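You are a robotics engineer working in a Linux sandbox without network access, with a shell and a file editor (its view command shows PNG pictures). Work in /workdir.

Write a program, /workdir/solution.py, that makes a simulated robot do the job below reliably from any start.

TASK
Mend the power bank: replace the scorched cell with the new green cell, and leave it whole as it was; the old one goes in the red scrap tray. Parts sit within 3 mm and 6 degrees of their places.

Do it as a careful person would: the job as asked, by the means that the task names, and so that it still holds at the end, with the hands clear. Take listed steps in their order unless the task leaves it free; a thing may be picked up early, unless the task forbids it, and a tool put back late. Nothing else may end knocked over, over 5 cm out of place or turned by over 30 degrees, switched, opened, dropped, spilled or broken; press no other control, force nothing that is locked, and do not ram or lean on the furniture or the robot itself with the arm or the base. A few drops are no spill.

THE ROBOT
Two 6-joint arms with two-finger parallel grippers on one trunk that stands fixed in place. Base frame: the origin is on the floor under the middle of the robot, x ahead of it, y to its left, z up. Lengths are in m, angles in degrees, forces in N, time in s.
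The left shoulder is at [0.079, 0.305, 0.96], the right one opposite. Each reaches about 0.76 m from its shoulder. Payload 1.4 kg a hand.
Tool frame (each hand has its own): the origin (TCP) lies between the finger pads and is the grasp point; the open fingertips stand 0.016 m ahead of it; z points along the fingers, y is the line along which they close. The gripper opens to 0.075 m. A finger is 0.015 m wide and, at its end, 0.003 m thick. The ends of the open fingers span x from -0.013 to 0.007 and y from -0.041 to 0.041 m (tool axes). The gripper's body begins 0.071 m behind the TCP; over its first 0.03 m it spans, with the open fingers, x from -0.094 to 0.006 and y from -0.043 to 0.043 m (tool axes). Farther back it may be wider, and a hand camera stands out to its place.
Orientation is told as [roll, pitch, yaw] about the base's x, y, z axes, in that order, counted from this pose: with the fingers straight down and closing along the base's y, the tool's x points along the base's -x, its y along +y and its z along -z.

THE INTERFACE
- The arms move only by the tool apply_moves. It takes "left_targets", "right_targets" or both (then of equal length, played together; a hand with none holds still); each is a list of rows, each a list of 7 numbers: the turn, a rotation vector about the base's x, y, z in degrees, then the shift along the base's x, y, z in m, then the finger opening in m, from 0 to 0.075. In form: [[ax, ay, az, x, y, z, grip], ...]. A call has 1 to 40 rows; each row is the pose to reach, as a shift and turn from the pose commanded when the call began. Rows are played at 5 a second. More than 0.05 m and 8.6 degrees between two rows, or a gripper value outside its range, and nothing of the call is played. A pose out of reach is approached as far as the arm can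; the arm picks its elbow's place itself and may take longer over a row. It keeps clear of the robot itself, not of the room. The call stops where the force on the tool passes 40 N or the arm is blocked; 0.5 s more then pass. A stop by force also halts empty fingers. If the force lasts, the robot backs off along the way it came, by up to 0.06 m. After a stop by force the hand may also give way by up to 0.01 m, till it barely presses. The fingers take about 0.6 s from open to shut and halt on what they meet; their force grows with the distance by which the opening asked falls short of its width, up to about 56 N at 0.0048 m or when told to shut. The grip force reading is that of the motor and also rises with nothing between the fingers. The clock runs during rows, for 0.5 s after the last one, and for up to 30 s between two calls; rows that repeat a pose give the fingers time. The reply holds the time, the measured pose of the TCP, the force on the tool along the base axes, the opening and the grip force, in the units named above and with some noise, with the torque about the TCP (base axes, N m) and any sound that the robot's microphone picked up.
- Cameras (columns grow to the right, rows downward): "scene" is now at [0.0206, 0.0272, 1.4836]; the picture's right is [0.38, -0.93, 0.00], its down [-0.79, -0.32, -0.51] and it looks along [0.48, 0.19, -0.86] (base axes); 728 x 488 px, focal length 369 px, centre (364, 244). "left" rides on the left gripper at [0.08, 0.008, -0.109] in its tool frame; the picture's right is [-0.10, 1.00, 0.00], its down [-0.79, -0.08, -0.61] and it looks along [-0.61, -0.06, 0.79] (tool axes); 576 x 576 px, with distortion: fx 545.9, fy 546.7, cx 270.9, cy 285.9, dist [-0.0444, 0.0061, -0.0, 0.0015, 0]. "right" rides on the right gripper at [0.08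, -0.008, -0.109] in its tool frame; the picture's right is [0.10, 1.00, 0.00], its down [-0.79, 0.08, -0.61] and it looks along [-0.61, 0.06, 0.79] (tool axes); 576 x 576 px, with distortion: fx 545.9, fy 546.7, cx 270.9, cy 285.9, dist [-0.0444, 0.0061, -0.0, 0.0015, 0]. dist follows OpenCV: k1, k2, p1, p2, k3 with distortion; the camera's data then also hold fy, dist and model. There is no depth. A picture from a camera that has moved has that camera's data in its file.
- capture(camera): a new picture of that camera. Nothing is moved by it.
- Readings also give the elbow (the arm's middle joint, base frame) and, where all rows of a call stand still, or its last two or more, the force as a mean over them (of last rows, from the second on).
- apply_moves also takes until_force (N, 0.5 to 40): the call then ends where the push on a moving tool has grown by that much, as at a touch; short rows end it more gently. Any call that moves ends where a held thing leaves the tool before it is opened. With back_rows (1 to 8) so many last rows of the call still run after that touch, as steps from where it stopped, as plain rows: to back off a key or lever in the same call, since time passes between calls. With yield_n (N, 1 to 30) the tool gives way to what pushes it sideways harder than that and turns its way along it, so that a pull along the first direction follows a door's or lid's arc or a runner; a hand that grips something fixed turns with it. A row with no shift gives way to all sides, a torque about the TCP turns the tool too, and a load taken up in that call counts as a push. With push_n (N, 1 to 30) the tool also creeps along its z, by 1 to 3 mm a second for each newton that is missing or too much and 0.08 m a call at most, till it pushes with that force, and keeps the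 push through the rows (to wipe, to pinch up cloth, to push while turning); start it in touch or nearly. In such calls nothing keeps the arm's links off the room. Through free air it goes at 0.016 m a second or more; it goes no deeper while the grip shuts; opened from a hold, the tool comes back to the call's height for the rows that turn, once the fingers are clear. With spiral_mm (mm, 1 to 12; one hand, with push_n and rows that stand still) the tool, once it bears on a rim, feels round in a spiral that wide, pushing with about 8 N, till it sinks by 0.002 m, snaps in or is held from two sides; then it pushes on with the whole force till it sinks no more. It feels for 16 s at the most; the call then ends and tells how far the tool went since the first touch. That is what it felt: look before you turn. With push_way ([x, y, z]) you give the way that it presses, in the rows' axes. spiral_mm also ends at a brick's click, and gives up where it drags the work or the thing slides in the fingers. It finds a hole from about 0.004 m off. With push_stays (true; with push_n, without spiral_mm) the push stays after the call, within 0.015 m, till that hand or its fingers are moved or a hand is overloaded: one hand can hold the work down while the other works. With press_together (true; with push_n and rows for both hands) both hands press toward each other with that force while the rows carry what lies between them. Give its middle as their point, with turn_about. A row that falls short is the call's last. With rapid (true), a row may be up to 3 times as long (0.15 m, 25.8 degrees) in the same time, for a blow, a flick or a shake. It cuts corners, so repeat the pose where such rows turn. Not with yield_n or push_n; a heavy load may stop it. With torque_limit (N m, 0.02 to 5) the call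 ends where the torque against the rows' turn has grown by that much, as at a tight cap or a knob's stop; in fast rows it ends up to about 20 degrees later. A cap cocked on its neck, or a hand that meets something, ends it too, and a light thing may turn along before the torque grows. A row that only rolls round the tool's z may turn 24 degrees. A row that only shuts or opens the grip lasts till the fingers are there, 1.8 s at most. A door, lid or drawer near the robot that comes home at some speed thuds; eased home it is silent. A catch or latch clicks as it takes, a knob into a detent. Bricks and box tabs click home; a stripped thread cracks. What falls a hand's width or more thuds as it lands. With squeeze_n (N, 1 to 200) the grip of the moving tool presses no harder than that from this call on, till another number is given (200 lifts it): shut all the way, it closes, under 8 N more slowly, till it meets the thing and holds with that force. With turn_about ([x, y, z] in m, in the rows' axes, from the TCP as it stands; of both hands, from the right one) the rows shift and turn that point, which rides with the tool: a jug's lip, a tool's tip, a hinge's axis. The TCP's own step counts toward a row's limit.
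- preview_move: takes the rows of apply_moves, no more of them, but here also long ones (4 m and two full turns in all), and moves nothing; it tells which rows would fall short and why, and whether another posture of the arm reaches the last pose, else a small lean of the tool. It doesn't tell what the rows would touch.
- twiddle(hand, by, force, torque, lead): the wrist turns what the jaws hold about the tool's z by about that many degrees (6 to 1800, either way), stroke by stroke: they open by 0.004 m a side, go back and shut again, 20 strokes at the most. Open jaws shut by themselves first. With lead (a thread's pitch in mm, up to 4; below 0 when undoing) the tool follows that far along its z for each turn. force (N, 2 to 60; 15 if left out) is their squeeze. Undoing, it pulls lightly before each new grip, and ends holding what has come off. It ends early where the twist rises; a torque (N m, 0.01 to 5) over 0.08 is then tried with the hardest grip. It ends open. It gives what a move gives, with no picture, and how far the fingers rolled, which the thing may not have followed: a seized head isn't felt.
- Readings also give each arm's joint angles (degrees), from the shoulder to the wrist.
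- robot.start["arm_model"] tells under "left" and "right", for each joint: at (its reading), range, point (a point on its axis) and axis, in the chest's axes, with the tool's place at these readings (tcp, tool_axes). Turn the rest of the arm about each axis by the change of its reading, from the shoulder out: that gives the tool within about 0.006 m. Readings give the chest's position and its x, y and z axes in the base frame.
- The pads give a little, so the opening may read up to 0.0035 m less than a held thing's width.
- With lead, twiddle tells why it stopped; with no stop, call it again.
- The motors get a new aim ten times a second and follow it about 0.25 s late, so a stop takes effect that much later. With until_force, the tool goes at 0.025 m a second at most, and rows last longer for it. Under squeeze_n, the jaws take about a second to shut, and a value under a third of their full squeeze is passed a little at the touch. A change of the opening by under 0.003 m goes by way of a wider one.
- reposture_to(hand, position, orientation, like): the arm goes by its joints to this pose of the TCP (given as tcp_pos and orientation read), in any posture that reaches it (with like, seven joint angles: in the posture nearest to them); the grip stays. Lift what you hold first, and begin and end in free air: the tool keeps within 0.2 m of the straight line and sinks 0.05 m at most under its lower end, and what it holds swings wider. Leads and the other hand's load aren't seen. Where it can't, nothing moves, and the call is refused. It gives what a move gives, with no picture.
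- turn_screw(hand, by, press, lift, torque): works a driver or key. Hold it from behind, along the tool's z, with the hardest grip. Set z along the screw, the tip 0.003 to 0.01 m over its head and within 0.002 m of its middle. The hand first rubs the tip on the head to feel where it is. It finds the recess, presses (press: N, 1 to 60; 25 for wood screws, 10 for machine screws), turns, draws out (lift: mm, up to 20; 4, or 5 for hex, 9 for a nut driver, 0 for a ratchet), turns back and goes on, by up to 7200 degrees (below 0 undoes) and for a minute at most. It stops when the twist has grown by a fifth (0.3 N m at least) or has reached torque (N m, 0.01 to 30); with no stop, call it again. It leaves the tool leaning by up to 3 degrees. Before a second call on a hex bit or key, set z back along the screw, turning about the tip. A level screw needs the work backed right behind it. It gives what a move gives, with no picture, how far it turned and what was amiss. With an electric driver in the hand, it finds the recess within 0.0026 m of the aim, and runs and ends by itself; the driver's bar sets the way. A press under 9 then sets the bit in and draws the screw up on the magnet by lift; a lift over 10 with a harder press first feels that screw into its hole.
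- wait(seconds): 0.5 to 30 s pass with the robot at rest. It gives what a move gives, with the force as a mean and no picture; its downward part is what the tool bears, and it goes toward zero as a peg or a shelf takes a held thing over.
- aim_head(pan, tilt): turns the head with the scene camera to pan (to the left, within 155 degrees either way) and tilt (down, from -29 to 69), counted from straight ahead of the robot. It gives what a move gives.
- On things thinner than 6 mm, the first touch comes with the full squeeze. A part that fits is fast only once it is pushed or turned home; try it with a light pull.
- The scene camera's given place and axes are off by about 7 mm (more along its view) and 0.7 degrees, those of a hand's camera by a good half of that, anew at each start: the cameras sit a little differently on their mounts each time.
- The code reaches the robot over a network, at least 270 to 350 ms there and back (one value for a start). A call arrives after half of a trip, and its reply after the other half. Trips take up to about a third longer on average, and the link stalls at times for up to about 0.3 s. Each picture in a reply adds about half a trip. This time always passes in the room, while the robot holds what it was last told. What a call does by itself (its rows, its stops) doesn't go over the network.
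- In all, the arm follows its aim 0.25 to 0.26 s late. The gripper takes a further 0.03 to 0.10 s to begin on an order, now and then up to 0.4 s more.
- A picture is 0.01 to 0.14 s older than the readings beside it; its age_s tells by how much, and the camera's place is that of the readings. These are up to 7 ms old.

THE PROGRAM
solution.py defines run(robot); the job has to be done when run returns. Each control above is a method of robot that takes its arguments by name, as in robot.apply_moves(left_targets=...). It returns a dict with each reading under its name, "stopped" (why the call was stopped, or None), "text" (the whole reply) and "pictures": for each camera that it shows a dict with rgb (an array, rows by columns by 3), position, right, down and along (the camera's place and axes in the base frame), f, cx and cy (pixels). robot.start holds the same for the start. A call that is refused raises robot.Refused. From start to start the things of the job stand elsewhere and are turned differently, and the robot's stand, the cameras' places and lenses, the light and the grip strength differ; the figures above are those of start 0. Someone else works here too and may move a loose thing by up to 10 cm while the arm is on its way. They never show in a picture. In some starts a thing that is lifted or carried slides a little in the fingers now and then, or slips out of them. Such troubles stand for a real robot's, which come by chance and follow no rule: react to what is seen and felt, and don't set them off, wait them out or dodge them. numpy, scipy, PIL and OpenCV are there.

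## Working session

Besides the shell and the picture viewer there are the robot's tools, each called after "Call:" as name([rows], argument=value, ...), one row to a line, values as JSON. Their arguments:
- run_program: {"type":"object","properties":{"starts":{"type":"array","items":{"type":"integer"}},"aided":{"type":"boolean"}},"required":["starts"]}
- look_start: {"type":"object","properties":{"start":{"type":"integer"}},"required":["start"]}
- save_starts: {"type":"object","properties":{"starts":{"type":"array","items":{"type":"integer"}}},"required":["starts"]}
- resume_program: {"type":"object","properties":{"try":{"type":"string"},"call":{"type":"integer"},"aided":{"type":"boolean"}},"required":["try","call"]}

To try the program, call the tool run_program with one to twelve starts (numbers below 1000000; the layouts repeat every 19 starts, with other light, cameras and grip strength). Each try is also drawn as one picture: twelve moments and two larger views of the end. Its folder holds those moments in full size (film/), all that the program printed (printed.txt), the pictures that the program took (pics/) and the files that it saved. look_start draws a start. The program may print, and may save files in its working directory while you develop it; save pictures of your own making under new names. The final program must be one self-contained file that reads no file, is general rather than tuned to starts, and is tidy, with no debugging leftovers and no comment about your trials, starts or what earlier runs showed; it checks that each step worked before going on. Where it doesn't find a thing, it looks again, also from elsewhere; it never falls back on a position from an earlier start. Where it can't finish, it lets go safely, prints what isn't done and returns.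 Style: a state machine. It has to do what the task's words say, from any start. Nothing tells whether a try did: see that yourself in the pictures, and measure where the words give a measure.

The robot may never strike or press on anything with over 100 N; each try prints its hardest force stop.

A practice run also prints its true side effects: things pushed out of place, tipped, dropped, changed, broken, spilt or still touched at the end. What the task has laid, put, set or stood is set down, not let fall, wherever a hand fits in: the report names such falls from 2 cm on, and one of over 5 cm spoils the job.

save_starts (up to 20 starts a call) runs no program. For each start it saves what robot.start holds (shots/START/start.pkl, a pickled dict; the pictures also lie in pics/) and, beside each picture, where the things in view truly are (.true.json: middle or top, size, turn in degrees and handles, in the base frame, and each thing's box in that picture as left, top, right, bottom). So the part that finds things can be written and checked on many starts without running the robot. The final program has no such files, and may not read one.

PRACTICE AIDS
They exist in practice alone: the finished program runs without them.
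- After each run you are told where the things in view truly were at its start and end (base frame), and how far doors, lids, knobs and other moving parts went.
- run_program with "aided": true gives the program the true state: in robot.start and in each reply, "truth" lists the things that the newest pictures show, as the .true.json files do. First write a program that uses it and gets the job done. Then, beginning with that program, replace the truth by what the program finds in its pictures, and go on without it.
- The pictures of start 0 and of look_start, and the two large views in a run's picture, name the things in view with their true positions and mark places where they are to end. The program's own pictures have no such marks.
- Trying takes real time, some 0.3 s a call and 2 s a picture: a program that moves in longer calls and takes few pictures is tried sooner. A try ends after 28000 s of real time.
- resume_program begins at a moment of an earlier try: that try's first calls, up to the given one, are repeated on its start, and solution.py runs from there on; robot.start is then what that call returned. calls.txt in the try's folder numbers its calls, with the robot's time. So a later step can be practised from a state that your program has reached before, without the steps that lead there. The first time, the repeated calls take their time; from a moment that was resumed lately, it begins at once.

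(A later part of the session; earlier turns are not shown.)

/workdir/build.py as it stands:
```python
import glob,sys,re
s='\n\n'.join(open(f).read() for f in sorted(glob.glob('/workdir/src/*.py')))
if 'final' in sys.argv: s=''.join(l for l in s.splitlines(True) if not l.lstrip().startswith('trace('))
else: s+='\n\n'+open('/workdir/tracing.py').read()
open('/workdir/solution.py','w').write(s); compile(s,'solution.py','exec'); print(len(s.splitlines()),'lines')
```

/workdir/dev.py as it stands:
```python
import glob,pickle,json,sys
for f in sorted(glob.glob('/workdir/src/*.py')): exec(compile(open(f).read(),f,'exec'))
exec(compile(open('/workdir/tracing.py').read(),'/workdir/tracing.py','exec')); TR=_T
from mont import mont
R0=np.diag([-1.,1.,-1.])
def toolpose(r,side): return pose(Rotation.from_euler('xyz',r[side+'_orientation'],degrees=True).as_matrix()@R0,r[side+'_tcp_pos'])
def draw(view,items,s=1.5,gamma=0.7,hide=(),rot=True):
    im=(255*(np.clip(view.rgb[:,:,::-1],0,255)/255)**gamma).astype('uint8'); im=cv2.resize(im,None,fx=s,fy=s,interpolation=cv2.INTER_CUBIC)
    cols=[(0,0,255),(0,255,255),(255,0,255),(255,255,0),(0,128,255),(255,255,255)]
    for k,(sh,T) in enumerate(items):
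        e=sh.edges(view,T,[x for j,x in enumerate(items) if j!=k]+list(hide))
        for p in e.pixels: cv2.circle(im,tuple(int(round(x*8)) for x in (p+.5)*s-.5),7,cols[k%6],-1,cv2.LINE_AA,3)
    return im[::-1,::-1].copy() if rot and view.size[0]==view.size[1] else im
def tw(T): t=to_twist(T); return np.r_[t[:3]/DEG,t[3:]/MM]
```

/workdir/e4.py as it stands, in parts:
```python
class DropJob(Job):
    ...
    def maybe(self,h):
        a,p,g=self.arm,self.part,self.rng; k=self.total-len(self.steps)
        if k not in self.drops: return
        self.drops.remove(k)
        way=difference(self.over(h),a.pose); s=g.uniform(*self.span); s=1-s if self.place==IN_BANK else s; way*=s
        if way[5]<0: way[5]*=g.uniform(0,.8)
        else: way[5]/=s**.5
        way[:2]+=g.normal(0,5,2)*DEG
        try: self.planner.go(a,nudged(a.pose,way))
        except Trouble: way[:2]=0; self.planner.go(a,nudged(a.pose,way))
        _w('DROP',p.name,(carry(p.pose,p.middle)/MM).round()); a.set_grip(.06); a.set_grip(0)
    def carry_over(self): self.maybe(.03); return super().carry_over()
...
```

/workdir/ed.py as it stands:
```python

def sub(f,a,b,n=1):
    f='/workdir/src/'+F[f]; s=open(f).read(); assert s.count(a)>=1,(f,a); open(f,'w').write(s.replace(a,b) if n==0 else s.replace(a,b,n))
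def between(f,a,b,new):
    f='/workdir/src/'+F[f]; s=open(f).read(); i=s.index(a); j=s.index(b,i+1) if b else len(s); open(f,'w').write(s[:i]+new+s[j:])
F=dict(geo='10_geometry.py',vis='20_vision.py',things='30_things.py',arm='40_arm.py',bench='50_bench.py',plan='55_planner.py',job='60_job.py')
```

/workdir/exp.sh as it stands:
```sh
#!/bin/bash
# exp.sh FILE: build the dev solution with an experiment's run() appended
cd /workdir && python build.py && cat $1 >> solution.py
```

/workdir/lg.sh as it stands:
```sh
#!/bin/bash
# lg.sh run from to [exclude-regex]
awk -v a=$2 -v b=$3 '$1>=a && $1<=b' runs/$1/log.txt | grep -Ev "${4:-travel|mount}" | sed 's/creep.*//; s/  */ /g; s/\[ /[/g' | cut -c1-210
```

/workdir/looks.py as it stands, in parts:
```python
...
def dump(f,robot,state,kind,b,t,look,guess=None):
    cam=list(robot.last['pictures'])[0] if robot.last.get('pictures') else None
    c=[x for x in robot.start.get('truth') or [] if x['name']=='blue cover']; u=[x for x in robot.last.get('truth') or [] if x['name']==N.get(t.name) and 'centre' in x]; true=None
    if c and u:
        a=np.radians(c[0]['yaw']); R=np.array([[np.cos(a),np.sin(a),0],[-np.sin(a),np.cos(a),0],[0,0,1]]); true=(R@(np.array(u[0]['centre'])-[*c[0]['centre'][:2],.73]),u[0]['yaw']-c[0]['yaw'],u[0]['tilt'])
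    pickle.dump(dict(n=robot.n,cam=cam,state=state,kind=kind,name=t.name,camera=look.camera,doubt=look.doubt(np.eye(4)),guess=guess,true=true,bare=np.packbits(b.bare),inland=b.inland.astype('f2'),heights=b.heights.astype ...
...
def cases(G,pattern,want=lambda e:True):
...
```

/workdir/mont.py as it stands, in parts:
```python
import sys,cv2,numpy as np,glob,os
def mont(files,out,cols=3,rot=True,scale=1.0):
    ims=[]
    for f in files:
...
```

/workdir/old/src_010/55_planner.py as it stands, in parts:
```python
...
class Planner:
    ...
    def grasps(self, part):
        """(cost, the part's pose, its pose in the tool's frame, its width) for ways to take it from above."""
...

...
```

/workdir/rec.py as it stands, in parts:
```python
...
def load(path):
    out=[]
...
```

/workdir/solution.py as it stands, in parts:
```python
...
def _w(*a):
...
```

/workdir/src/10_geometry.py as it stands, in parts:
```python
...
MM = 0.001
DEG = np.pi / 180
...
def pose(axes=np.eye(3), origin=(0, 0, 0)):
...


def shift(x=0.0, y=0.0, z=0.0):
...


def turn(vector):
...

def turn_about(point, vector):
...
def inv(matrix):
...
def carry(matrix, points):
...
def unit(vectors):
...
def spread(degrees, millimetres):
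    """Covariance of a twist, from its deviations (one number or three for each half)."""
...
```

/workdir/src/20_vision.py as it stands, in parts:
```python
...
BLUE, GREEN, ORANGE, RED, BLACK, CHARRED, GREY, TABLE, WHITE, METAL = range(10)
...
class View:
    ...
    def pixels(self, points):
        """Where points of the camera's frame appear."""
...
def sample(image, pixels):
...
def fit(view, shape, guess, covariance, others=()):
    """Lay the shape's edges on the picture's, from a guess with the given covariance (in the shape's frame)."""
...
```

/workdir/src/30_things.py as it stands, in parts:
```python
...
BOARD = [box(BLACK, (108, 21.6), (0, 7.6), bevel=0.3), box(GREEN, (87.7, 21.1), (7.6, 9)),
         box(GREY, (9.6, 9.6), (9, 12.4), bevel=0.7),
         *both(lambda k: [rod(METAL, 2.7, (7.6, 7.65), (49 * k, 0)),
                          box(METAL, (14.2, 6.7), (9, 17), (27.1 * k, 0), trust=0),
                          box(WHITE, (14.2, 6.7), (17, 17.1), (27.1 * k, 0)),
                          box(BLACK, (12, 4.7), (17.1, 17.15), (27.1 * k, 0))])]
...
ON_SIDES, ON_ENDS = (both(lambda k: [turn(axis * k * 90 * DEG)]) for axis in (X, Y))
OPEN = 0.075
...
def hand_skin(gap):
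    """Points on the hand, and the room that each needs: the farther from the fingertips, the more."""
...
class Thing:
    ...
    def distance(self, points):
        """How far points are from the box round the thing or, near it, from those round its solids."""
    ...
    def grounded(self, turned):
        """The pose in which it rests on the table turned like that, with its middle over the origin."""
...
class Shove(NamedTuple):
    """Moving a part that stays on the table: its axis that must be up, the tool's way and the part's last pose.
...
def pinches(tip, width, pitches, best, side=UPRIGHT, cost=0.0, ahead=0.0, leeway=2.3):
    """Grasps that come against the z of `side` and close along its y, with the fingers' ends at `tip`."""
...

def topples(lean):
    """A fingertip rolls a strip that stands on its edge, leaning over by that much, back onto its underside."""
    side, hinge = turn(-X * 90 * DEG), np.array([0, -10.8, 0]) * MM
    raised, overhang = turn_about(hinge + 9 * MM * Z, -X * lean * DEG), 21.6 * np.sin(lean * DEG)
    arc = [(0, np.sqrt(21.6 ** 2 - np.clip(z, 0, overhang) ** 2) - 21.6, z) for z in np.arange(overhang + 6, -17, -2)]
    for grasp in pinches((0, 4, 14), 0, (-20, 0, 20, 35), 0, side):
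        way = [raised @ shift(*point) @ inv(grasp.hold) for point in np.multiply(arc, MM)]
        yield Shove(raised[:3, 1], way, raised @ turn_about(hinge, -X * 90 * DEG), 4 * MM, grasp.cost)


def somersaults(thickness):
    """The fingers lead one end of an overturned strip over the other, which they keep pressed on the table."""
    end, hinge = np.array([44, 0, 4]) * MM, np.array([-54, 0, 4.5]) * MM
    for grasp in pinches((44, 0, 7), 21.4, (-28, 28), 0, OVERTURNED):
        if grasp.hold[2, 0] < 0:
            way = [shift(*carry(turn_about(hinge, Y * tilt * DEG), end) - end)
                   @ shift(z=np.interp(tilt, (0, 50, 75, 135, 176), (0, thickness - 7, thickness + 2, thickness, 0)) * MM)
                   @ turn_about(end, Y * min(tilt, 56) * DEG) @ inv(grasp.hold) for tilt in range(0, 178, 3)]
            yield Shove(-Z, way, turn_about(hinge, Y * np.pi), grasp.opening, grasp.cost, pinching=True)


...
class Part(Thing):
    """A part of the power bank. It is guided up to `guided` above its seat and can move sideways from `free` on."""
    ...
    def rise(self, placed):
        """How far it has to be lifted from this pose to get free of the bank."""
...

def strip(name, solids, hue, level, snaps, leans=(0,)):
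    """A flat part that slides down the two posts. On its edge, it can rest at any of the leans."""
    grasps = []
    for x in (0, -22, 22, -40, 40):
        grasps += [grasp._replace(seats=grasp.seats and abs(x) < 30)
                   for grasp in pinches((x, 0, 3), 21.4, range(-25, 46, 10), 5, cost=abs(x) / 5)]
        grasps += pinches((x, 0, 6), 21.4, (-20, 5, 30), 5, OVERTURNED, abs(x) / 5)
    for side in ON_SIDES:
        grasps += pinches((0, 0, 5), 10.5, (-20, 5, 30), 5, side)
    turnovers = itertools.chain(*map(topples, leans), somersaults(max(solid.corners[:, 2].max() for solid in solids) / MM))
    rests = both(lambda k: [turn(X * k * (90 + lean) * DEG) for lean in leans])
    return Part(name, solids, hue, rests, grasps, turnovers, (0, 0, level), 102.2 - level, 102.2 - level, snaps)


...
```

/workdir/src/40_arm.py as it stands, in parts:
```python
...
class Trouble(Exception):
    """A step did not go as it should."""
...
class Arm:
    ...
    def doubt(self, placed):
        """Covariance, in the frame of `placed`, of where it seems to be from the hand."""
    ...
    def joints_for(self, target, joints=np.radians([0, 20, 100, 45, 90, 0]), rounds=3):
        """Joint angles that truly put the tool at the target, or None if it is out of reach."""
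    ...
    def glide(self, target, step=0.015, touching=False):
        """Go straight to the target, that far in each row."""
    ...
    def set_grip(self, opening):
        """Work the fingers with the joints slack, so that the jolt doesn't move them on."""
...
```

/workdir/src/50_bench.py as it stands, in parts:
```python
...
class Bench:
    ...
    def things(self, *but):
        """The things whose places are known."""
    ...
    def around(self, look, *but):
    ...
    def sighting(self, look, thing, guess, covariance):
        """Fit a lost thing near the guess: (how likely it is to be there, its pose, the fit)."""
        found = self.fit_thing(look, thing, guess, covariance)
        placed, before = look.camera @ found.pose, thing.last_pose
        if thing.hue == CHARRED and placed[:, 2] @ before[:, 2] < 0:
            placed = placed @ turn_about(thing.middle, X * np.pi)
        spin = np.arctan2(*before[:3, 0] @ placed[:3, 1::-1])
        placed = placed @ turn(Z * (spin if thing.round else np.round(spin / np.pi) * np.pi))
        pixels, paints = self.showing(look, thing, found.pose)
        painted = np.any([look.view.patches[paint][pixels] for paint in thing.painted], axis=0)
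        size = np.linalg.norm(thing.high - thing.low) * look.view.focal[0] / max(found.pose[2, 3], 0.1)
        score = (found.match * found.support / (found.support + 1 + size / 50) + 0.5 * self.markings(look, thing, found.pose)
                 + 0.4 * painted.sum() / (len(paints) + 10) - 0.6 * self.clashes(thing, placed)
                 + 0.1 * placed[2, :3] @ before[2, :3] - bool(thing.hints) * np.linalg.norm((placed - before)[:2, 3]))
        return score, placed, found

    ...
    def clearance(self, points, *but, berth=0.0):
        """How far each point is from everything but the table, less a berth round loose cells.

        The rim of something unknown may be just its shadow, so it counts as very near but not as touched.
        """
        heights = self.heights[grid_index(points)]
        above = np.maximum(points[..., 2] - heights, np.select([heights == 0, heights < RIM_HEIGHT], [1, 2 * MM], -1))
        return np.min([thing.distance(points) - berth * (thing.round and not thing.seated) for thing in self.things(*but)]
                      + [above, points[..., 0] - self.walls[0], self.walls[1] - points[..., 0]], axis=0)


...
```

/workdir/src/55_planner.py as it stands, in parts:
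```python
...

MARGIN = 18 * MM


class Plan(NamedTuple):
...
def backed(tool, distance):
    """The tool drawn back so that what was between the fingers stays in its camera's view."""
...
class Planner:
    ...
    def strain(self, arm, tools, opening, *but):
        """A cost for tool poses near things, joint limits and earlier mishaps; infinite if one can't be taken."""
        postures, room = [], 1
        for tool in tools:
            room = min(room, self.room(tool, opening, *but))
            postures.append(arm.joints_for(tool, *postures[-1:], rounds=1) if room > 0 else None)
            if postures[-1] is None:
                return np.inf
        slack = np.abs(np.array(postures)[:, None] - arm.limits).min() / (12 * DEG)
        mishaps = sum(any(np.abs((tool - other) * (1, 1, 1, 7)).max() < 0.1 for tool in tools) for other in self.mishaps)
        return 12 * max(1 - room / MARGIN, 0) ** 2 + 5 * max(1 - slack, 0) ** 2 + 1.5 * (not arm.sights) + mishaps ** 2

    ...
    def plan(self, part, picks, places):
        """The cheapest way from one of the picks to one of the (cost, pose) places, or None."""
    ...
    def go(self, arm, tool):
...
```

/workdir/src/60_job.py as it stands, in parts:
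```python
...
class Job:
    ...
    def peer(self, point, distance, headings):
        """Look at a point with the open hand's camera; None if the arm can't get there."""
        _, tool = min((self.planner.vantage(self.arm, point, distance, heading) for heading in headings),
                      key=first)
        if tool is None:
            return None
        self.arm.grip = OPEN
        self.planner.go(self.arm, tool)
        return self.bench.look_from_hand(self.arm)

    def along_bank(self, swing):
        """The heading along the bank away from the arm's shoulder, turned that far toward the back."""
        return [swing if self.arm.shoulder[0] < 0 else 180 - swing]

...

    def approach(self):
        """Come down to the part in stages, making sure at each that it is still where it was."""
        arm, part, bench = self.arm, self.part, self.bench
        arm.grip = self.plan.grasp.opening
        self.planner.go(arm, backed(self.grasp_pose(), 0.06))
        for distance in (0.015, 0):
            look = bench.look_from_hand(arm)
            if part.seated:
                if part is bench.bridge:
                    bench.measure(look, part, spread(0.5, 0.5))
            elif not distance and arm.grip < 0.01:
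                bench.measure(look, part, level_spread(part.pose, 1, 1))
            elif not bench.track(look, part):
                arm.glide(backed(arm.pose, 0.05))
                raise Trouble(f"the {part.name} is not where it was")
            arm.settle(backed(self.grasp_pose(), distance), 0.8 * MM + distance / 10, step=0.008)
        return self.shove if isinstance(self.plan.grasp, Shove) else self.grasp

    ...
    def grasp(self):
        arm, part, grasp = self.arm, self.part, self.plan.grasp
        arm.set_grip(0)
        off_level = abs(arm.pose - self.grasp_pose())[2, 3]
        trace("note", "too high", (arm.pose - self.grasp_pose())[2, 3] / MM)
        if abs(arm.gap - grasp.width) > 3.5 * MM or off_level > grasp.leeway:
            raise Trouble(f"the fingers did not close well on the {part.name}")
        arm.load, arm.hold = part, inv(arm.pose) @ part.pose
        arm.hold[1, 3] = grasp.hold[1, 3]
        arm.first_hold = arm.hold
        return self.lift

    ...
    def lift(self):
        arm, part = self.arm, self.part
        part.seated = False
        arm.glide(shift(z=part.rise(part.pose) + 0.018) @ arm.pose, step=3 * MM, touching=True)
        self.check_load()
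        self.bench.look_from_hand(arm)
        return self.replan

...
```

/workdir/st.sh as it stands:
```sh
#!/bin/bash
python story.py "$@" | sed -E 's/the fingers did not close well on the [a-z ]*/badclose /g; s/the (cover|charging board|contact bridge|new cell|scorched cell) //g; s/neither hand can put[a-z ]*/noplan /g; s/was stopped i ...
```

View /workdir/v/a.png

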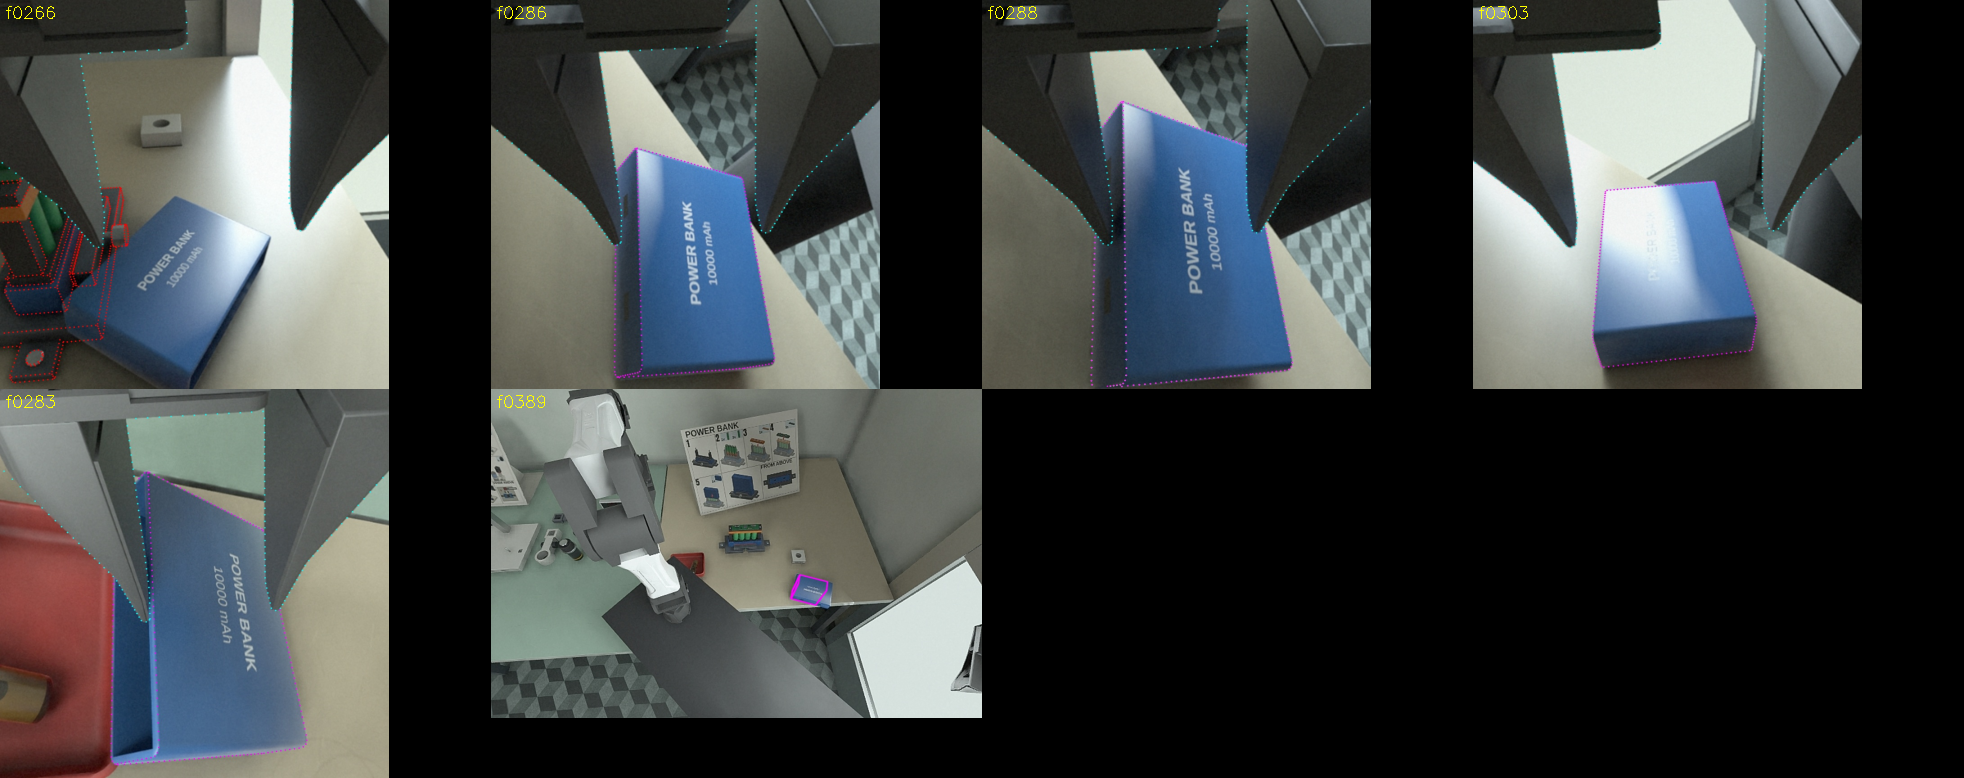

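```bash
cd /workdir && export OMP_NUM_THREADS=1 OPENBLAS_NUM_THREADS=1 && cat > t33.py <<'EOF'
from dev import *
import dev,looks
dev.trace=lambda *a:None
out=[]; seen=set()
for b,look,t,e in looks.cases(vars(dev),'0',lambda e:e['name']=='cover' and e['kind']!='hold' and e['true'] and e['true'][2]>80 and e['true'][2]<100 and e['true'][0][2]<.03):
    key=(e['id'][:7],tuple((look.camera[:3,3]/.02).round()),tuple((e['true'][0]/.01).round()))
    if key in seen: continue
    seen.add(key)
    g=shift(*e['true'][0])@turn(Z*e['true'][1]*DEG)@turn(X*90*DEG)@shift(*-t.middle)
    f=fit(look.view,t.shape,inv(look.camera)@g,spread(2,3)+look.doubt(g),b.around(look,t))
    if f.match>.55: out.append((e['id'],e['cam'],look.view.rgb.astype('uint8'),look.view.focal,look.view.centre,f.pose,[(s.solids,p) for s,p in []],e['n']))
pickle.dump(out,open('v/covers.pkl','wb')); print(len(out))
EOF
timeout 570 python t33.py; cat > t34.py <<'EOF'
from dev import *
D=pickle.load(open('v/covers.pkl','rb')); ims=[]; acc=0; S=[]
for id,cam,rgb,f,c,P,_,n in D:
    side=np.sign(inv(P)[1,3]); z,x=np.mgrid[59.1:19:-.5,-40:40.1:.5]
    q=carry(P,np.dstack([-side*x,0*x+14.85*side,z])*MM); im=sample(np.float32(rgb[...,0]),q[...,:2]/q[...,2:]*f+c)
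    ink=cv2.morphologyEx(im,cv2.MORPH_TOPHAT,np.ones((21,1)))
    ends=(np.abs(x)>20)&(np.abs(x)<28); a,b=(ink[ends&(np.abs(z-r)<4)].mean() for r in (47.5,30.7)); s=(a-b)/(a+b+2)
    if s<0: im,ink=im[::-1,::-1],ink[::-1,::-1]
    if abs(s)>.3 and cam!='scene': acc=acc+ink/ink.std()
    im=cv2.normalize(im,None,0,255,cv2.NORM_MINMAX).astype('uint8'); cv2.putText(im,'%s %.2f'%(id[1:],abs(s)),(0,9),0,.35,255); ims.append((abs(s),im))
ims.sort(key=first); print(len(ims),np.percentile([s for s,_ in ims],[10,25,50,75])); ims=[i for _,i in ims[:59]]+[cv2.normalize(acc,None,0,255,cv2.NORM_MINMAX).astype('uint8')]
ims+=[0*ims[0]]*(-len(ims)%10); cv2.imwrite('v/a.png',np.vstack([np.hstack(ims[i:i+10]) for i in range(0,len(ims),10)]))
r=acc.mean(axis=1); print(z[:,0][r>r.min()+.4*np.ptp(r)]); 
for k in (47.5,30.7): r=acc[np.abs(z[:,0]-k)<3].mean(axis=0); print(x[0][r>.4*r.max()][[0,-1]])
EOF
python t34.py
```

```text
197
197 [0.68 0.85 0.9  0.93]
[51.1 50.6 50.1 49.6 49.1 48.6 48.1 47.6 47.1 46.6 46.1 45.6 37.1 36.6 35.6 35.1 34.6 34.1]
[-28.5  27.5]
[-18.5  18. ]
```

View /workdir/v/a.png

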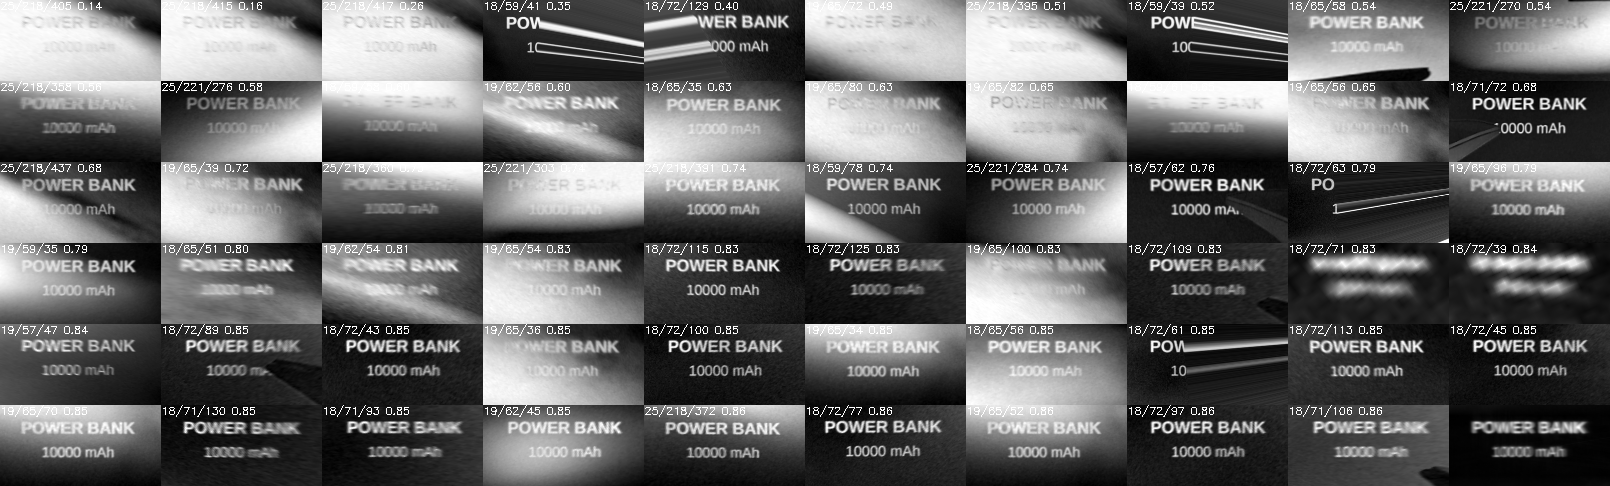

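```bash
cd /workdir && export OMP_NUM_THREADS=1 OPENBLAS_NUM_THREADS=1 && cat > p.py <<'EOF'
from ed import *
between('things','def topples(lean):','def somersaults','''def lay_overs(lean):
    """The fingers pinch a strip that stands on its edge, leaning over by that much, and tip it onto its underside."""
    def tilted(tilt):
        return turn_about(np.array([0, -10.8, 9 * (tilt > 0)]) * MM, X * tilt * DEG)

    start = tilted(lean)
    for grasp in pinches((0, 4, 5), 0, (-20, 0, 20, 35), 0, ON_SIDES[0]):
        way = [inv(start) @ shift(y=min(lean - tilt, 3) * MM) @ tilted(tilt) @ inv(grasp.hold)
               for tilt in np.arange(lean, -43, -3)]
        yield Shove(start[1, :3], way, inv(start) @ tilted(-90), 24 * MM, grasp.cost, pinching=True)


''')
between('things','    for side in ON_SIDES:\n        grasps += pinches((0, 0, 5)','    return Part(name, solids, hue, rests','''    rests = []
    for lean, side in itertools.product(leans, (-1, 1)):
        rests.append(turn(X * side * (90 + lean) * DEG))
        grasps += pinches(5 * Z - lean / 5 * rests[-1][2, :3], 10.5 + lean / 4, (-20, 5, 30), 5, inv(rests[-1]))
    turnovers = itertools.chain(*map(lay_overs, leans), somersaults(max(solid.corners[:, 2].max() for solid in solids) / MM))
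''')
sub('things','''def strip(name''','''def label_reversed(view, placed):
    """Whether the ends of the longer line of the cover's label show where they would with the cover upside down."""
    eye = inv(placed)[:3, 3]
    z, x = np.mgrid[19:59:0.5, -40:40:0.5]
    face = carry(placed, np.dstack([x, np.full_like(x, 14.85 * np.sign(eye[1])), z]) * MM)
    ink = cv2.morphologyEx(sample(view.rgb[..., 0], view.pixels(face)), cv2.MORPH_TOPHAT, np.ones((21, 1)))
    right, wrong = (ink[(np.abs(np.abs(x) - 24) < 4) & (np.abs(z - row) < 4)].mean() for row in (48, 30.2))
    return abs(unit(eye)[1]) > 0.35 and wrong > 1.6 * right + 0.5


def strip(name''')
sub('bench','''        placed, before = look.camera @ found.pose, thing.last_pose
        if thing.hue == CHARRED and placed[:, 2] @ before[:, 2] < 0:
            placed = placed @ turn_about(thing.middle, X * np.pi)
''','''        before, flip = thing.last_pose, turn_about(thing.middle, X * np.pi)
        if (thing.hue == CHARRED and look.camera @ found.pose[:, 2] @ before[:, 2] < 0
                or thing is self.cover and label_reversed(look.view, found.pose)):
            found = found._replace(pose=found.pose @ flip)
        placed = look.camera @ found.pose
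''')
sub('bench','less a berth round loose cells.','less a berth round loose cells and the robot.')
sub('bench','''        return np.min([thing.distance(points) - berth * (thing.round and not thing.seated) for thing in self.things(*but)]
                      + [above,''','''        return np.min([thing.distance(points) - berth * (thing.round and not thing.seated or thing is self.plate)
                       for thing in self.things(*but)]
                      + [above,''')
sub('plan','''        slack = np.abs(np.array(postures)[:, None] - arm.limits).min() / (12 * DEG)''','''        slack = (np.abs(np.array(postures)[:, None] - arm.limits) / JOINT_MARGINS).min()''')
sub('plan','MARGIN = 18 * MM\n','MARGIN = 18 * MM\nJOINT_MARGINS = np.radians([(12, 12, 35, 12, 12, 12), (12, 12, 12, 12, 12, 12)])\n')
sub('job','''        self.arm.grip = OPEN
        self.planner.go(self.arm, tool)
        return''','''        self.arm.grip = OPEN
        try:
            self.planner.go(self.arm, tool)
        except Trouble as trouble:
            print(f"peer: {trouble}")
            self.planner.mishaps += [tool, tool]
        return''')
sub('job','''        arm, part, grasp = self.arm, self.part, self.plan.grasp
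        arm.set_grip(0)
''','''        arm, part, grasp = self.arm, self.part, self.plan.grasp
        if arm.joints_for(self.lifted(), arm.joints) is None:
            arm.glide(backed(arm.pose, 0.05), step=8 * MM)
            raise Trouble(f"the {arm.side} arm can't lift the {part.name} like this")
        arm.set_grip(0)
''')
sub('job','''        arm.glide(shift(z=part.rise(part.pose) + 0.018) @ arm.pose, step=3 * MM, touching=True)''','''        arm.glide(self.lifted(), step=3 * MM, touching=True)''')
sub('job','''    def approach(self):''','''    def lifted(self):
        return shift(z=self.part.rise(self.part.pose) + 0.018) @ self.arm.pose

    def approach(self):''')
EOF
PYTHONPATH=. python p.py; python - <<'EOF'
from dev import *
for lean in (0,41):
  s=list(lay_overs(lean))[1]; B=strip('b',BOARD,GREEN,94.7,True,(0,41)); P=B.grounded(turn(X*(90+lean)*DEG)); print(P[2,:3]@s.up, (P@s.outcome).round(3)[:3].tolist())
  for w in s.way[::5]+s.way[-1:]:
    T=P@w; pts,needs=hand_skin(24); print('  ',T[:3,2],T[:3,3]/MM,'low',(carry(T,pts)[:,2]-needs).min()/MM)
for g in B.grasps[-24::6]:
    for r in B.rests:
        T=B.grounded(r)@inv(g.hold)
        if T[2,2]<-.9: print(g.width,carry(T,(0,0,.0155))/MM,T[:3,2], carry(B.grounded(r),B.solids[0].corners)[:,1].mean()/MM)
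EOF
cat t20.py
```

```text
1.0 [[1.0, 0.0, 0.0, 0.0], [0.0, 1.0, 0.0, 0.019], [0.0, 0.0, 1.0, 0.0]]
   [ 0.  0. -1.] [-1.    3.57 30.79] low 14.788295316208877
   [ 0.   -0.26 -0.97] [-1.   11.71 34.03] low 15.49854496150842
   [ 0.   -0.5  -0.87] [-1.   19.64 32.16] low 12.357039422503316
   [ 0.   -0.67 -0.74] [-1.   25.46 29.23] low 9.372843957996094
1.0 [[1.0, 0.0, 0.0, 0.0], [0.0, 1.0, 0.0, 0.027], [0.0, -0.0, 1.0, -0.0]]
   [ 0.    0.66 -0.75] [ -1.   -10.42  25.67] low 5.789324426225688
   [ 0.    0.44 -0.9 ] [-1.   -3.14 32.24] low 12.639822330432995
   [ 0.    0.19 -0.98] [-1.    4.82 33.8 ] low 15.820524220712013
   [ 0.   -0.07 -1.  ] [-1.   12.92 33.87] low 17.082274708185558
   [ 0.   -0.33 -0.95] [-1.   21.06 33.55] low 14.547510262113791
   [ 0.   -0.56 -0.83] [-1.   28.84 31.13] low 11.212944022173051
   [ 0.   -0.64 -0.77] [-1.   31.72 29.61] low 9.704579548291406
0.0105 [-0.94 -3.57 13.07] [-0.34  0.   -0.94] -4.7749999999999995
0.0105 [-0.94  3.57 13.07] [-0.34  0.   -0.94] 4.7749999999999995
0.02075 [-0.94 -2.7   4.66] [-0.34  0.   -0.94] -3.6037382455637363
0.02075 [-0.94  2.7   4.66] [-0.34 -0.   -0.94] 3.6037382455637363
from dev import *
import dev,looks,time
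from dev import _up
dev.trace=lambda *a:None
def survey_maps(run):
    for b,look,t,e in looks.cases(vars(dev),run,lambda e:e['state']=='survey' and e['name']=='new cell'):
        b.map_table(look); b.discover(look,t,tumbled=False); b.map_heights(look); return b.bare,b.inland,b.heights,b.walls
def states(ids):
    for i in ids:
        r,s,n=i.split('/'); run=f'{r}_start{s}'; M=survey_maps(run)
        for b,look,t,e in looks.cases(vars(dev),run,lambda e:e['id']==i and e['kind']=='sightings'):
            b.bare,b.inland,b.heights,b.walls=M
            yield b,look,t,e
if __name__=='__main__':
  for b,look,t,e in states(sys.argv[1:]):
    b.discover(look,t); P=Planner(b); t0=time.time()
    ease=lambda: min(((round(p.cost,1),p.arm.side,round(p.grasp.opening/MM)) for p in P.turnovers(t,t.pose)+P.picks(t,t.pose)),default=None)
    print(e['id'],t.name,_up(t.pose),(carry(t.pose,t.middle)/MM).round(),'hd',round(t.heading(t.pose)/DEG),'true',e['true'] and (e['true'][0]/MM).round(),'walls',np.round(b.walls,2),ease(),round(time.time()-t0))
    for o in b.loose():
        if o is not t and o.distance(carry(t.pose,t.middle)[None])[0]<.12:
            p,o.pose=o.pose,None; print('    without',o.name,ease()); o.pose=p
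```

```bash
cd /workdir && python - <<'EOF'
s=open('e4.py').read()
s=s.replace("        _w('DROP'","""        if globals().get('ROLL'):
            for r in np.array([1,-1])*g.choice([1,-1])*g.uniform(*ROLL):
                try: self.planner.go(a,a.pose@turn(X*r*DEG)); break
                except Trouble: pass
        _w('DROP'""")
open('e4.py','w').write(s)
EOF
./exp.sh e4.py; echo 'ROLL=(25,55);SETUP=lambda g:([1,2],3,(.3,.9))' >> solution.py
```

```text
2040 lines
```

Call:
run_program(starts=[217,224,226,230,231,232,234,235,237,241], aided=true)

```text
start 217: the program ran to its end; ended at 321 s after 129 calls; force stops 0; side effects: none; picture: runs/026_start217/film.png
truly, at the start (base frame, m): new green cell middle [0.582, 0.304, 0.763], turned 3.0 degrees; blue cover middle [0.431, 0.389, 0.807], turned -45.0 degrees; red scrap tray top [0.233, 0.474, 0.734], turned -45.0 degrees; red scrap tray middle [0.233, 0.474, 0.742], turned -45.0 degrees; zoom lens middle [0.007, 0.792, 0.776], turned -45.0 degrees; small monitor middle [0.219, 0.834, 0.775], turned -45.0 degrees; blue camera middle [0.067, 0.852, 0.75], turned -45.0 degrees
truly, at the end (base frame, m): orange contact bridge middle [0.336, 0.215, 0.734], turned -45.0 degrees; blue cover middle [0.341, 0.295, 0.769], turned -45.0 degrees
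left 0

start 224: the program ran to its end; ended at 369 s after 144 calls; force stops 0; side effects: none; picture: runs/026_start224/film.png
truly, at the start (base frame, m): new green cell middle [0.449, -0.176, 0.763], turned 121.0 degrees; blue cover middle [0.53, -0.18, 0.807], turned -90.0 degrees; red scrap tray top [0.45, 0.02, 0.734], turned -90.0 degrees; red scrap tray middle [0.45, 0.02, 0.742], turned -90.0 degrees; white cell holder middle [0.46, -0.36, 0.739], turned -90.0 degrees
truly, at the end (base frame, m): new green cell middle [0.449, -0.176, 0.763], turned 121.0 degrees; orange contact bridge middle [0.537, -0.433, 0.734], turned -120.0 degrees; charging board middle [0.366, -0.329, 0.738], turned -90.0 degrees; blue cover middle [0.345, -0.182, 0.769], turned -90.0 degrees; red scrap tray top [0.45, 0.02, 0.734], turned -90.0 degrees; white cell holder middle [0.46, -0.36, 0.739], turned -90.0 degrees; red column knob middle [0.6, 0.325, 0.739], turned -90.0 degrees; red scrap tray middle [0.45, 0.02, 0.742], turned -90.0 degrees
left 0

start 226: the program ran to its end; ended at 801 s after 242 calls; force stops 0; side effects: none; picture: runs/026_start226/film.png
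truly, at the start (base frame, m): new green cell middle [0.405, -0.122, 0.763], turned -22.0 degrees; blue cover middle [0.48, -0.13, 0.807], turned -90.0 degrees; red scrap tray top [0.4, 0.07, 0.734], turned -90.0 degrees; white cell holder middle [0.41, -0.31, 0.739], turned -90.0 degrees; red scrap tray middle [0.4, 0.07, 0.742], turned -90.0 degrees; power bank leaflet middle [0.668, -0.146, 0.863], turned -93.0 degrees
truly, at the end (base frame, m): new green cell middle [0.405, -0.122, 0.763], turned -22.0 degrees; orange contact bridge middle [0.294, 0.124, 0.734], turned -52.0 degrees; charging board middle [0.317, -0.303, 0.738], turned -90.0 degrees; blue cover middle [0.302, -0.128, 0.769], turned -89.0 degrees; white cell holder middle [0.41, -0.31, 0.739], turned -90.0 degrees; red scrap tray middle [0.4, 0.07, 0.742], turned -90.0 degrees
left 1

start 230: the program ran to its end; ended at 1113 s after 336 calls; force stops 0; side effects: none; picture: runs/026_start230/film.png
truly, at the start (base frame, m): new green cell middle [0.457, 0.403, 0.763], turned 137.0 degrees; blue cover middle [0.431, 0.247, 0.807], turned -45.0 degrees; red scrap tray top [0.233, 0.332, 0.734], turned -45.0 degrees; red scrap tray middle [0.233, 0.332, 0.742], turned -45.0 degrees; power bank leaflet middle [0.584, 0.496, 0.863], turned -53.0 degrees; white cell holder middle [0.509, 0.071, 0.739], turned -45.0 degrees; silver lens adapter middle [0.064, 0.594, 0.742], turned -45.0 degrees
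truly, at the end (base frame, m): 
left 1

start 231: the program ran to its end; ended at 531 s after 202 calls; force stops 0; side effects: none; picture: runs/026_start231/film.png
truly, at the start (base frame, m): new green cell middle [0.29, -0.147, 0.763], turned 127.0 degrees; blue cover middle [0.48, -0.03, 0.807], turned -90.0 degrees; red scrap tray top [0.4, 0.17, 0.734], turned -90.0 degrees; red scrap tray middle [0.4, 0.17, 0.742], turned -90.0 degrees; white cell holder middle [0.41, -0.21, 0.739], turned -90.0 degrees; power bank leaflet middle [0.693, -0.106, 0.863], turned -70.0 degrees
truly, at the end (base frame, m): blue cover middle [0.514, -0.244, 0.769], turned -90.0 degrees; red scrap tray top [0.4, 0.17, 0.734], turned -90.0 degrees; white cell holder middle [0.41, -0.21, 0.739], turned -90.0 degrees; red scrap tray middle [0.4, 0.17, 0.742], turned -90.0 degrees
left 0

start 232: the program ran to its end; ended at 310 s after 95 calls; force stops 0; side effects: none; picture: runs/026_start232/film.png
truly, at the start (base frame, m): new green cell middle [0.511, -0.172, 0.763], turned 179.0 degrees; blue cover middle [0.48, -0.03, 0.807], turned -90.0 degrees; red scrap tray top [0.4, 0.17, 0.734], turned -90.0 degrees; white cell holder middle [0.41, -0.21, 0.739], turned -90.0 degrees; red scrap tray middle [0.4, 0.17, 0.742], turned -90.0 degrees; power bank leaflet middle [0.702, -0.124, 0.863], turned -71.0 degrees
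truly, at the end (base frame, m): new green cell middle [0.511, -0.172, 0.763], turned 179.0 degrees; charging board middle [0.443, -0.106, 0.738], turned -54.0 degrees; blue cover middle [0.349, -0.031, 0.769], turned -90.0 degrees; red scrap tray top [0.4, 0.17, 0.734], turned -90.0 degrees; white cell holder middle [0.41, -0.21, 0.739], turned -90.0 degrees; red scrap tray middle [0.4, 0.17, 0.742], turned -90.0 degrees
left 2

start 234: the program ran to its end; ended at 740 s after 255 calls; force stops 0; side effects: none; picture: runs/026_start234/film.png
truly, at the start (base frame, m): new green cell middle [0.43, 0.131, 0.763], turned 168.0 degrees; blue cover middle [0.431, 0.247, 0.807], turned -45.0 degrees; red scrap tray top [0.233, 0.332, 0.734], turned -45.0 degrees; red scrap tray middle [0.233, 0.332, 0.742], turned -45.0 degrees; silver lens adapter middle [0.064, 0.594, 0.742], turned -45.0 degrees; power bank leaflet middle [0.635, 0.406, 0.863], turned -64.0 degrees; zoom lens middle [0.007, 0.651, 0.776], turned -45.0 degrees; white cell holder middle [0.509, 0.071, 0.739], turned -45.0 degrees
truly, at the end (base frame, m): orange contact bridge middle [0.38, 0.077, 0.734], turned -45.0 degrees
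left 0

start 235: the program ran to its end; ended at 344 s after 135 calls; force stops 0; side effects: none; picture: runs/026_start235/film.png
truly, at the start (base frame, m): new green cell middle [0.33, 0.456, 0.763], turned 105.0 degrees; blue cover middle [0.396, 0.354, 0.807], turned -45.0 degrees; red scrap tray top [0.198, 0.438, 0.734], turned -45.0 degrees; red scrap tray middle [0.198, 0.438, 0.742], turned -45.0 degrees; silver lens adapter middle [0.028, 0.7, 0.742], turned -45.0 degrees; zoom lens middle [-0.028, 0.757, 0.776], turned -45.0 degrees; wooden monitor holder middle [0.184, 0.799, 0.739], turned -45.0 degrees; blue camera middle [0.032, 0.817, 0.75], turned -45.0 degrees
truly, at the end (base frame, m): new green cell middle [0.33, 0.456, 0.763], turned 105.0 degrees; orange contact bridge middle [0.329, 0.571, 0.734], turned -15.0 degrees
left 0

start 237: the program ran to its end; ended at 337 s after 126 calls; force stops 1, the hardest at 40 N; side effects: none; picture: runs/026_start237/film.png
truly, at the start (base frame, m): new green cell middle [0.571, 0.231, 0.763], turned 94.0 degrees; blue cover middle [0.396, 0.354, 0.807], turned -45.0 degrees; red scrap tray top [0.198, 0.438, 0.734], turned -45.0 degrees; red scrap tray middle [0.198, 0.438, 0.742], turned -45.0 degrees; power bank leaflet middle [0.614, 0.541, 0.863], turned -31.0 degrees; white cell holder middle [0.474, 0.177, 0.739], turned -45.0 degrees
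truly, at the end (base frame, m): new green cell middle [0.571, 0.231, 0.763], turned 94.0 degrees; orange contact bridge middle [0.443, 0.098, 0.734], turned -15.0 degrees
left 0

start 241: the program ran to its end; ended at 689 s after 242 calls; force stops 0; side effects: none; picture: runs/026_start241/film.png
truly, at the start (base frame, m): new green cell middle [0.366, -0.136, 0.763], turned 108.0 degrees; blue cover middle [0.48, -0.03, 0.807], turned -90.0 degrees; red scrap tray top [0.4, 0.17, 0.734], turned -90.0 degrees; red scrap tray middle [0.4, 0.17, 0.742], turned -90.0 degrees; white cell holder middle [0.41, -0.21, 0.739], turned -90.0 degrees; silver lens adapter middle [0.465, 0.475, 0.742], turned -90.0 degrees
truly, at the end (base frame, m): charging board middle [0.507, -0.3, 0.738], turned -180.0 degrees; blue cover middle [0.36, 0.005, 0.769], turned -91.0 degrees; red scrap tray top [0.4, 0.17, 0.734], turned -90.0 degrees; white cell holder middle [0.41, -0.21, 0.739], turned -90.0 degrees; red scrap tray middle [0.4, 0.17, 0.742], turned -90.0 degrees
left 0
```

```bash
cd /workdir && ./st.sh 026 | cut -c1-560
```

```text
# 026_start217 cpu 70 
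  46 DROP charging board [-80 51 111] !50 slip (+z0 m0.88 [-87 44 9]) l13>+z0 
  94 DROP contact bridge [94 -98 97] !98 slip (+z0 m0.94 [84 -94 5]) l12>+z0
# 026_start224 cpu 82 
  49 DROP charging board [63 -62 107] !53 slip (+z0 m0.85 [65 -62 8]) r8>+z0 
  103 DROP contact bridge [157 23 122] !107 slip (+z0 m0.90 [152 -5 5]) r4>+z0
# 026_start226 cpu 506 
  48 DROP charging board [132 -126 118] !52 slip (+z0 m0.85 [129 -115 8]) r6>+z0 
  106 DROP contact bridge [-94 -116 97] !110 slip (+y1 m0.86 [-93 -138 9]) l11>+z1 SHOVE@133 (-z0 m0.92 [-89 -118 4]) r21>-z0 SHOVE@154 (-z0 m0.92 [-183 -177 5]) r8>-z0 SHOVE@168 (-z0 m0.92 [-204 -190 5]) r7>-z0 SHOVE@185 (-z0 m0.92 [-227 -203 6]) l13>-z0 SHOVE@202 (-z0 m0.87 [-244 -177 -0]) r10>-z0 SHOVE@222 (-z0 m0.92 [-255 -187 6]) !232 noplan (-z0 m0.91 [-255 -187 6])
# 026_start230 cpu 803 
  46 DROP charging board [-63 24 109] !50 slip (+z0 m0.90 [-77 69 8]) l10>+z0 
  94 DROP contact bridge [-56 10 106] !98 slip (-z0 m0.81 [-63 108 5]) l5>-z0 SHOVE@114 (-z0 m0.85 [-92 105 5]) l2>+z0 SHOVE@150 (-z0 m0.82 [-65 109 4]) l5>-z0 SHOVE@166 (-z0 m0.83 [-34 113 4]) l5>-z0 SHOVE@181 (-z0 m0.83 [-7 116 4]) l5>-z0 SHOVE@196 (-z0 m0.83 [22 120 5]) l5>-z0 SHOVE@212 (-z0 m0.84 [51 124 5]) l8>-z0 SHOVE@227 (-z0 m0.85 [23 122 5]) l5>-z0 SHOVE@241 (-z0 m0.87 [52 126 4]) l8>-z0 SHOVE@256 (-z0 m0.79 [21 123 5]) l5>-z0 SHOVE@272 (-z0 m0.83 [50 127 5]) l8>-z0 SHOVE@287 (-z0 m0.85 [19 123 5])
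# 026_start231 cpu 458 
  51 DROP charging board [44 -94 61] !55 slip (+y41 m0.79 [41 -104 8]) r44>+y0 (+y1 m0.83 [-70 -142 12]) r0>+z1 SHOVE@104 (+z1 m0.84 [-53 -141 9]) r2>+z0 !146 badclose 
  163 DROP contact bridge [29 -49 90] !167 slip (+z5 m0.81 [48 -86 18]) r4>+z0
# 026_start232 cpu 102 !48 badclose 
  67 DROP charging board [49 -48 111] !71 slip (-z0 m0.49 [172 -268 10]) !83 noplan (-z0 m0.44 [222 -311 9]) (-z16 m0.89 [386 -344 21])
# 026_start234 cpu 585 
  48 DROP charging board [-18 -58 113] !52 slip (-z1 m0.60 [-50 -83 10]) l7>-z1 !66 gone (-z39 m0.71 [-49 -78 12]) l55>+y40 !80 badclose (+y9 m0.77 [-49 -79 15]) l39>+y0 (+y0 m0.70 [-63 -143 6]) l4>+z0 SHOVE@121 !125 the way is out of the left arm's reach SHOVE@131 (+z0 m0.90 [-44 -122 8]) l2>+z0 
  176 DROP contact bridge [93 -119 116] !180 slip (-y0 m0.88 [95 -113 11]) l1>+z0 (+z0 m0.63 [81 -83 32]) l0>+z0 SHOVE@222 (+z0 m0.92 [90 -124 3]) l2>+z0
# 026_start235 cpu 79 
  45 DROP charging board [-61 63 113] !49 slip (+z0 m0.90 [-56 72 9]) l10>+z0 
  95 DROP contact bridge [-105 97 91] !99 slip (+z0 m0.92 [-107 102 6]) l5>+z0
# 026_start237 cpu 81 
  44 DROP charging board [-115 52 85] !48 slip (+z0 m0.90 [-115 51 9]) l3>+z0 
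  91 DROP contact bridge [92 -58 103] !95 slip (+z0 m0.86 [90 -48 4]) l12>+z0
# 026_start241 cpu 517 
  53 DROP charging board [72 23 109] !57 slip (+y40 m0.75 [87 61 7]) r50>+y40 !75 badclose (+y0 m0.65 [96 58 10]) r40>+y0 (+y0 m0.78 [86 62 6]) r41>+y0 (+y0 m0.73 [88 65 10]) r38>+y0 (+y0 m0.90 [187 47 7]) r0>+z0 SHOVE@154 (+z0 m0.90 [191 23 8]) r3>+z0 
  201 DROP contact bridge [-131 -153 125] !205 slip (+z0 m0.87 [-136 -158 6]) r4>+z0
```

```bash
cd /workdir && ./lg.sh 026_start230 142 160 'mount|travel|==|vise' | cut -c1-180;  grep -B3 -A2 "force" runs/026_start237/log.txt | sed 's/  */ /g' | cut -c1-200 | head -8; grep -c "at \[.*4[0-9]\.[0-9]* .*goal +z" runs/01[5-9]*/log.txt runs/020*/log.txt | grep -v ":0" | head
```

```text
 142 mv l 5 t 418.1 [159.3 -168.2 78. ] F [0.6, -0.7, 0.5] gap 39.7 0.0 
 143 mv l 8 t 420.6 [134.3 -166.7 121.1] F [0.4, -1.3, 0.4] gap 39.7 0.0 
 144 measure new cell True 0.72 74 [-0.13 -0.38 0.13 -0.03 -0.13 -1.01] mid [159.85 -168.32 35.31] 
 144 plan contact bridge 5.3 left tool z [0.34 0.04 -0.94] at [-70.55 -0.03 -10.88] goal -z0 [-180. -10. -0. -62. 108. 9.]
 145 mv l 32 t 458.4 [-197.6 93.2 69.2] F [-0.8, 0.0, 0.1] gap 10.5 0.1 
 146 measure contact bridge True 0.92 77 [0.04 -0.22 0.03 -0.98 0.4 -0.36] mid [-93.19 104.62 5.03] 
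 147 mv l 7 t 461.8 [-172.7 92.9 31.2] F [-1.4, -0.3, 0.3] gap 10.5 0.1 
 148 mv l 2 t 463.1 [-170.8 97.1 32.6] F [1.0, 1.6, 0.1] gap 10.5 0.2 
 149 measure contact bridge True 0.84 67 [0.04 -0.04 -0.17 -0.07 -0.44 -0.18] mid [-93.31 105.05 5.21] 
 150 mv l 3 t 465.8 [-163.7 96.8 20.9] F [-1.1, -0.5, 0.6] gap 10.5 0.1 
 151 mv l 9 t 468.6 [-135. 102.6 21.8] F [1.3, 0.2, -0.3] gap 10.5 0.0 
 152 mv l 2 t 469.9 [-134.7 102.4 21.6] F [-0.1, 0.2, -0.6] gap 10.5 0.0 
 153 mv l 5 t 471.8 [-134.6 102.1 21.7] F [0.2, -0.3, -0.8] gap 10.5 0.0 
 154 mv l 8 t 474.3 [-163.8 100.2 61.6] F [1.7, -0.5, -0.4] gap 10.5 0.0 
 155 mv l 23 t 480.4 [-291. -7.2 281.8] F [-0.1, -0.8, -0.5] gap 10.5 0.1 
 157 sightings contact bridge | -z0 s1.28 m0.68 [-66. 110. 5.] | -z0 s1.27 m0.67 [-66. 110. 5.] 
 158 mv l 19 t 489.8 [-113.6 89.4 90.7] F [-0.5, 1.0, 0.8] gap 74.7 0.0 
 159 sightings contact bridge | -z0 s1.63 m0.82 [-65. 109. 4.] | -z0 s1.63 m0.82 [-65. 109. 4.] 
 159 plan contact bridge 5.3 left tool z [0.34 0.04 -0.94] at [-66.89 -0.07 -11.76] goal -z0 [-179. -11. -0. -35. 113. 8.]
 160 mv l 10 t 511.0 [-166.6 96.4 67.4] F [-0.5, -0.1, 1.5] gap 10.9 0.1 
 41 travel left 0.06 [15.76 14.69 31.39]
 42 mv l 17 t 96.2 [-117.9 52.4 93.9] F [0.1, -0.3, 1.1] gap 21.0 33.9 
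 42 travel left 4.59 [31.44 2. 2. ]
 43 mv l 17 t 102.1 [-117.2 51.3 95.7] F [-2.1, 0.2, 1.9] gap 21.0 33.4 stopped in row 17 (left hand): the force on the tool passed its limit at 40 N (the readings are from after the stop); the comman
 43 travel left 4.53 [ 2. 2. 30.03]
 44 mv l 17 t 107.7 [-116.7 51.8 96.5] F [-0.1, -0.1, 0.8] gap 21.0 33.2 
runs/020_start59/log.txt:2
runs/020_start65/log.txt:2
```

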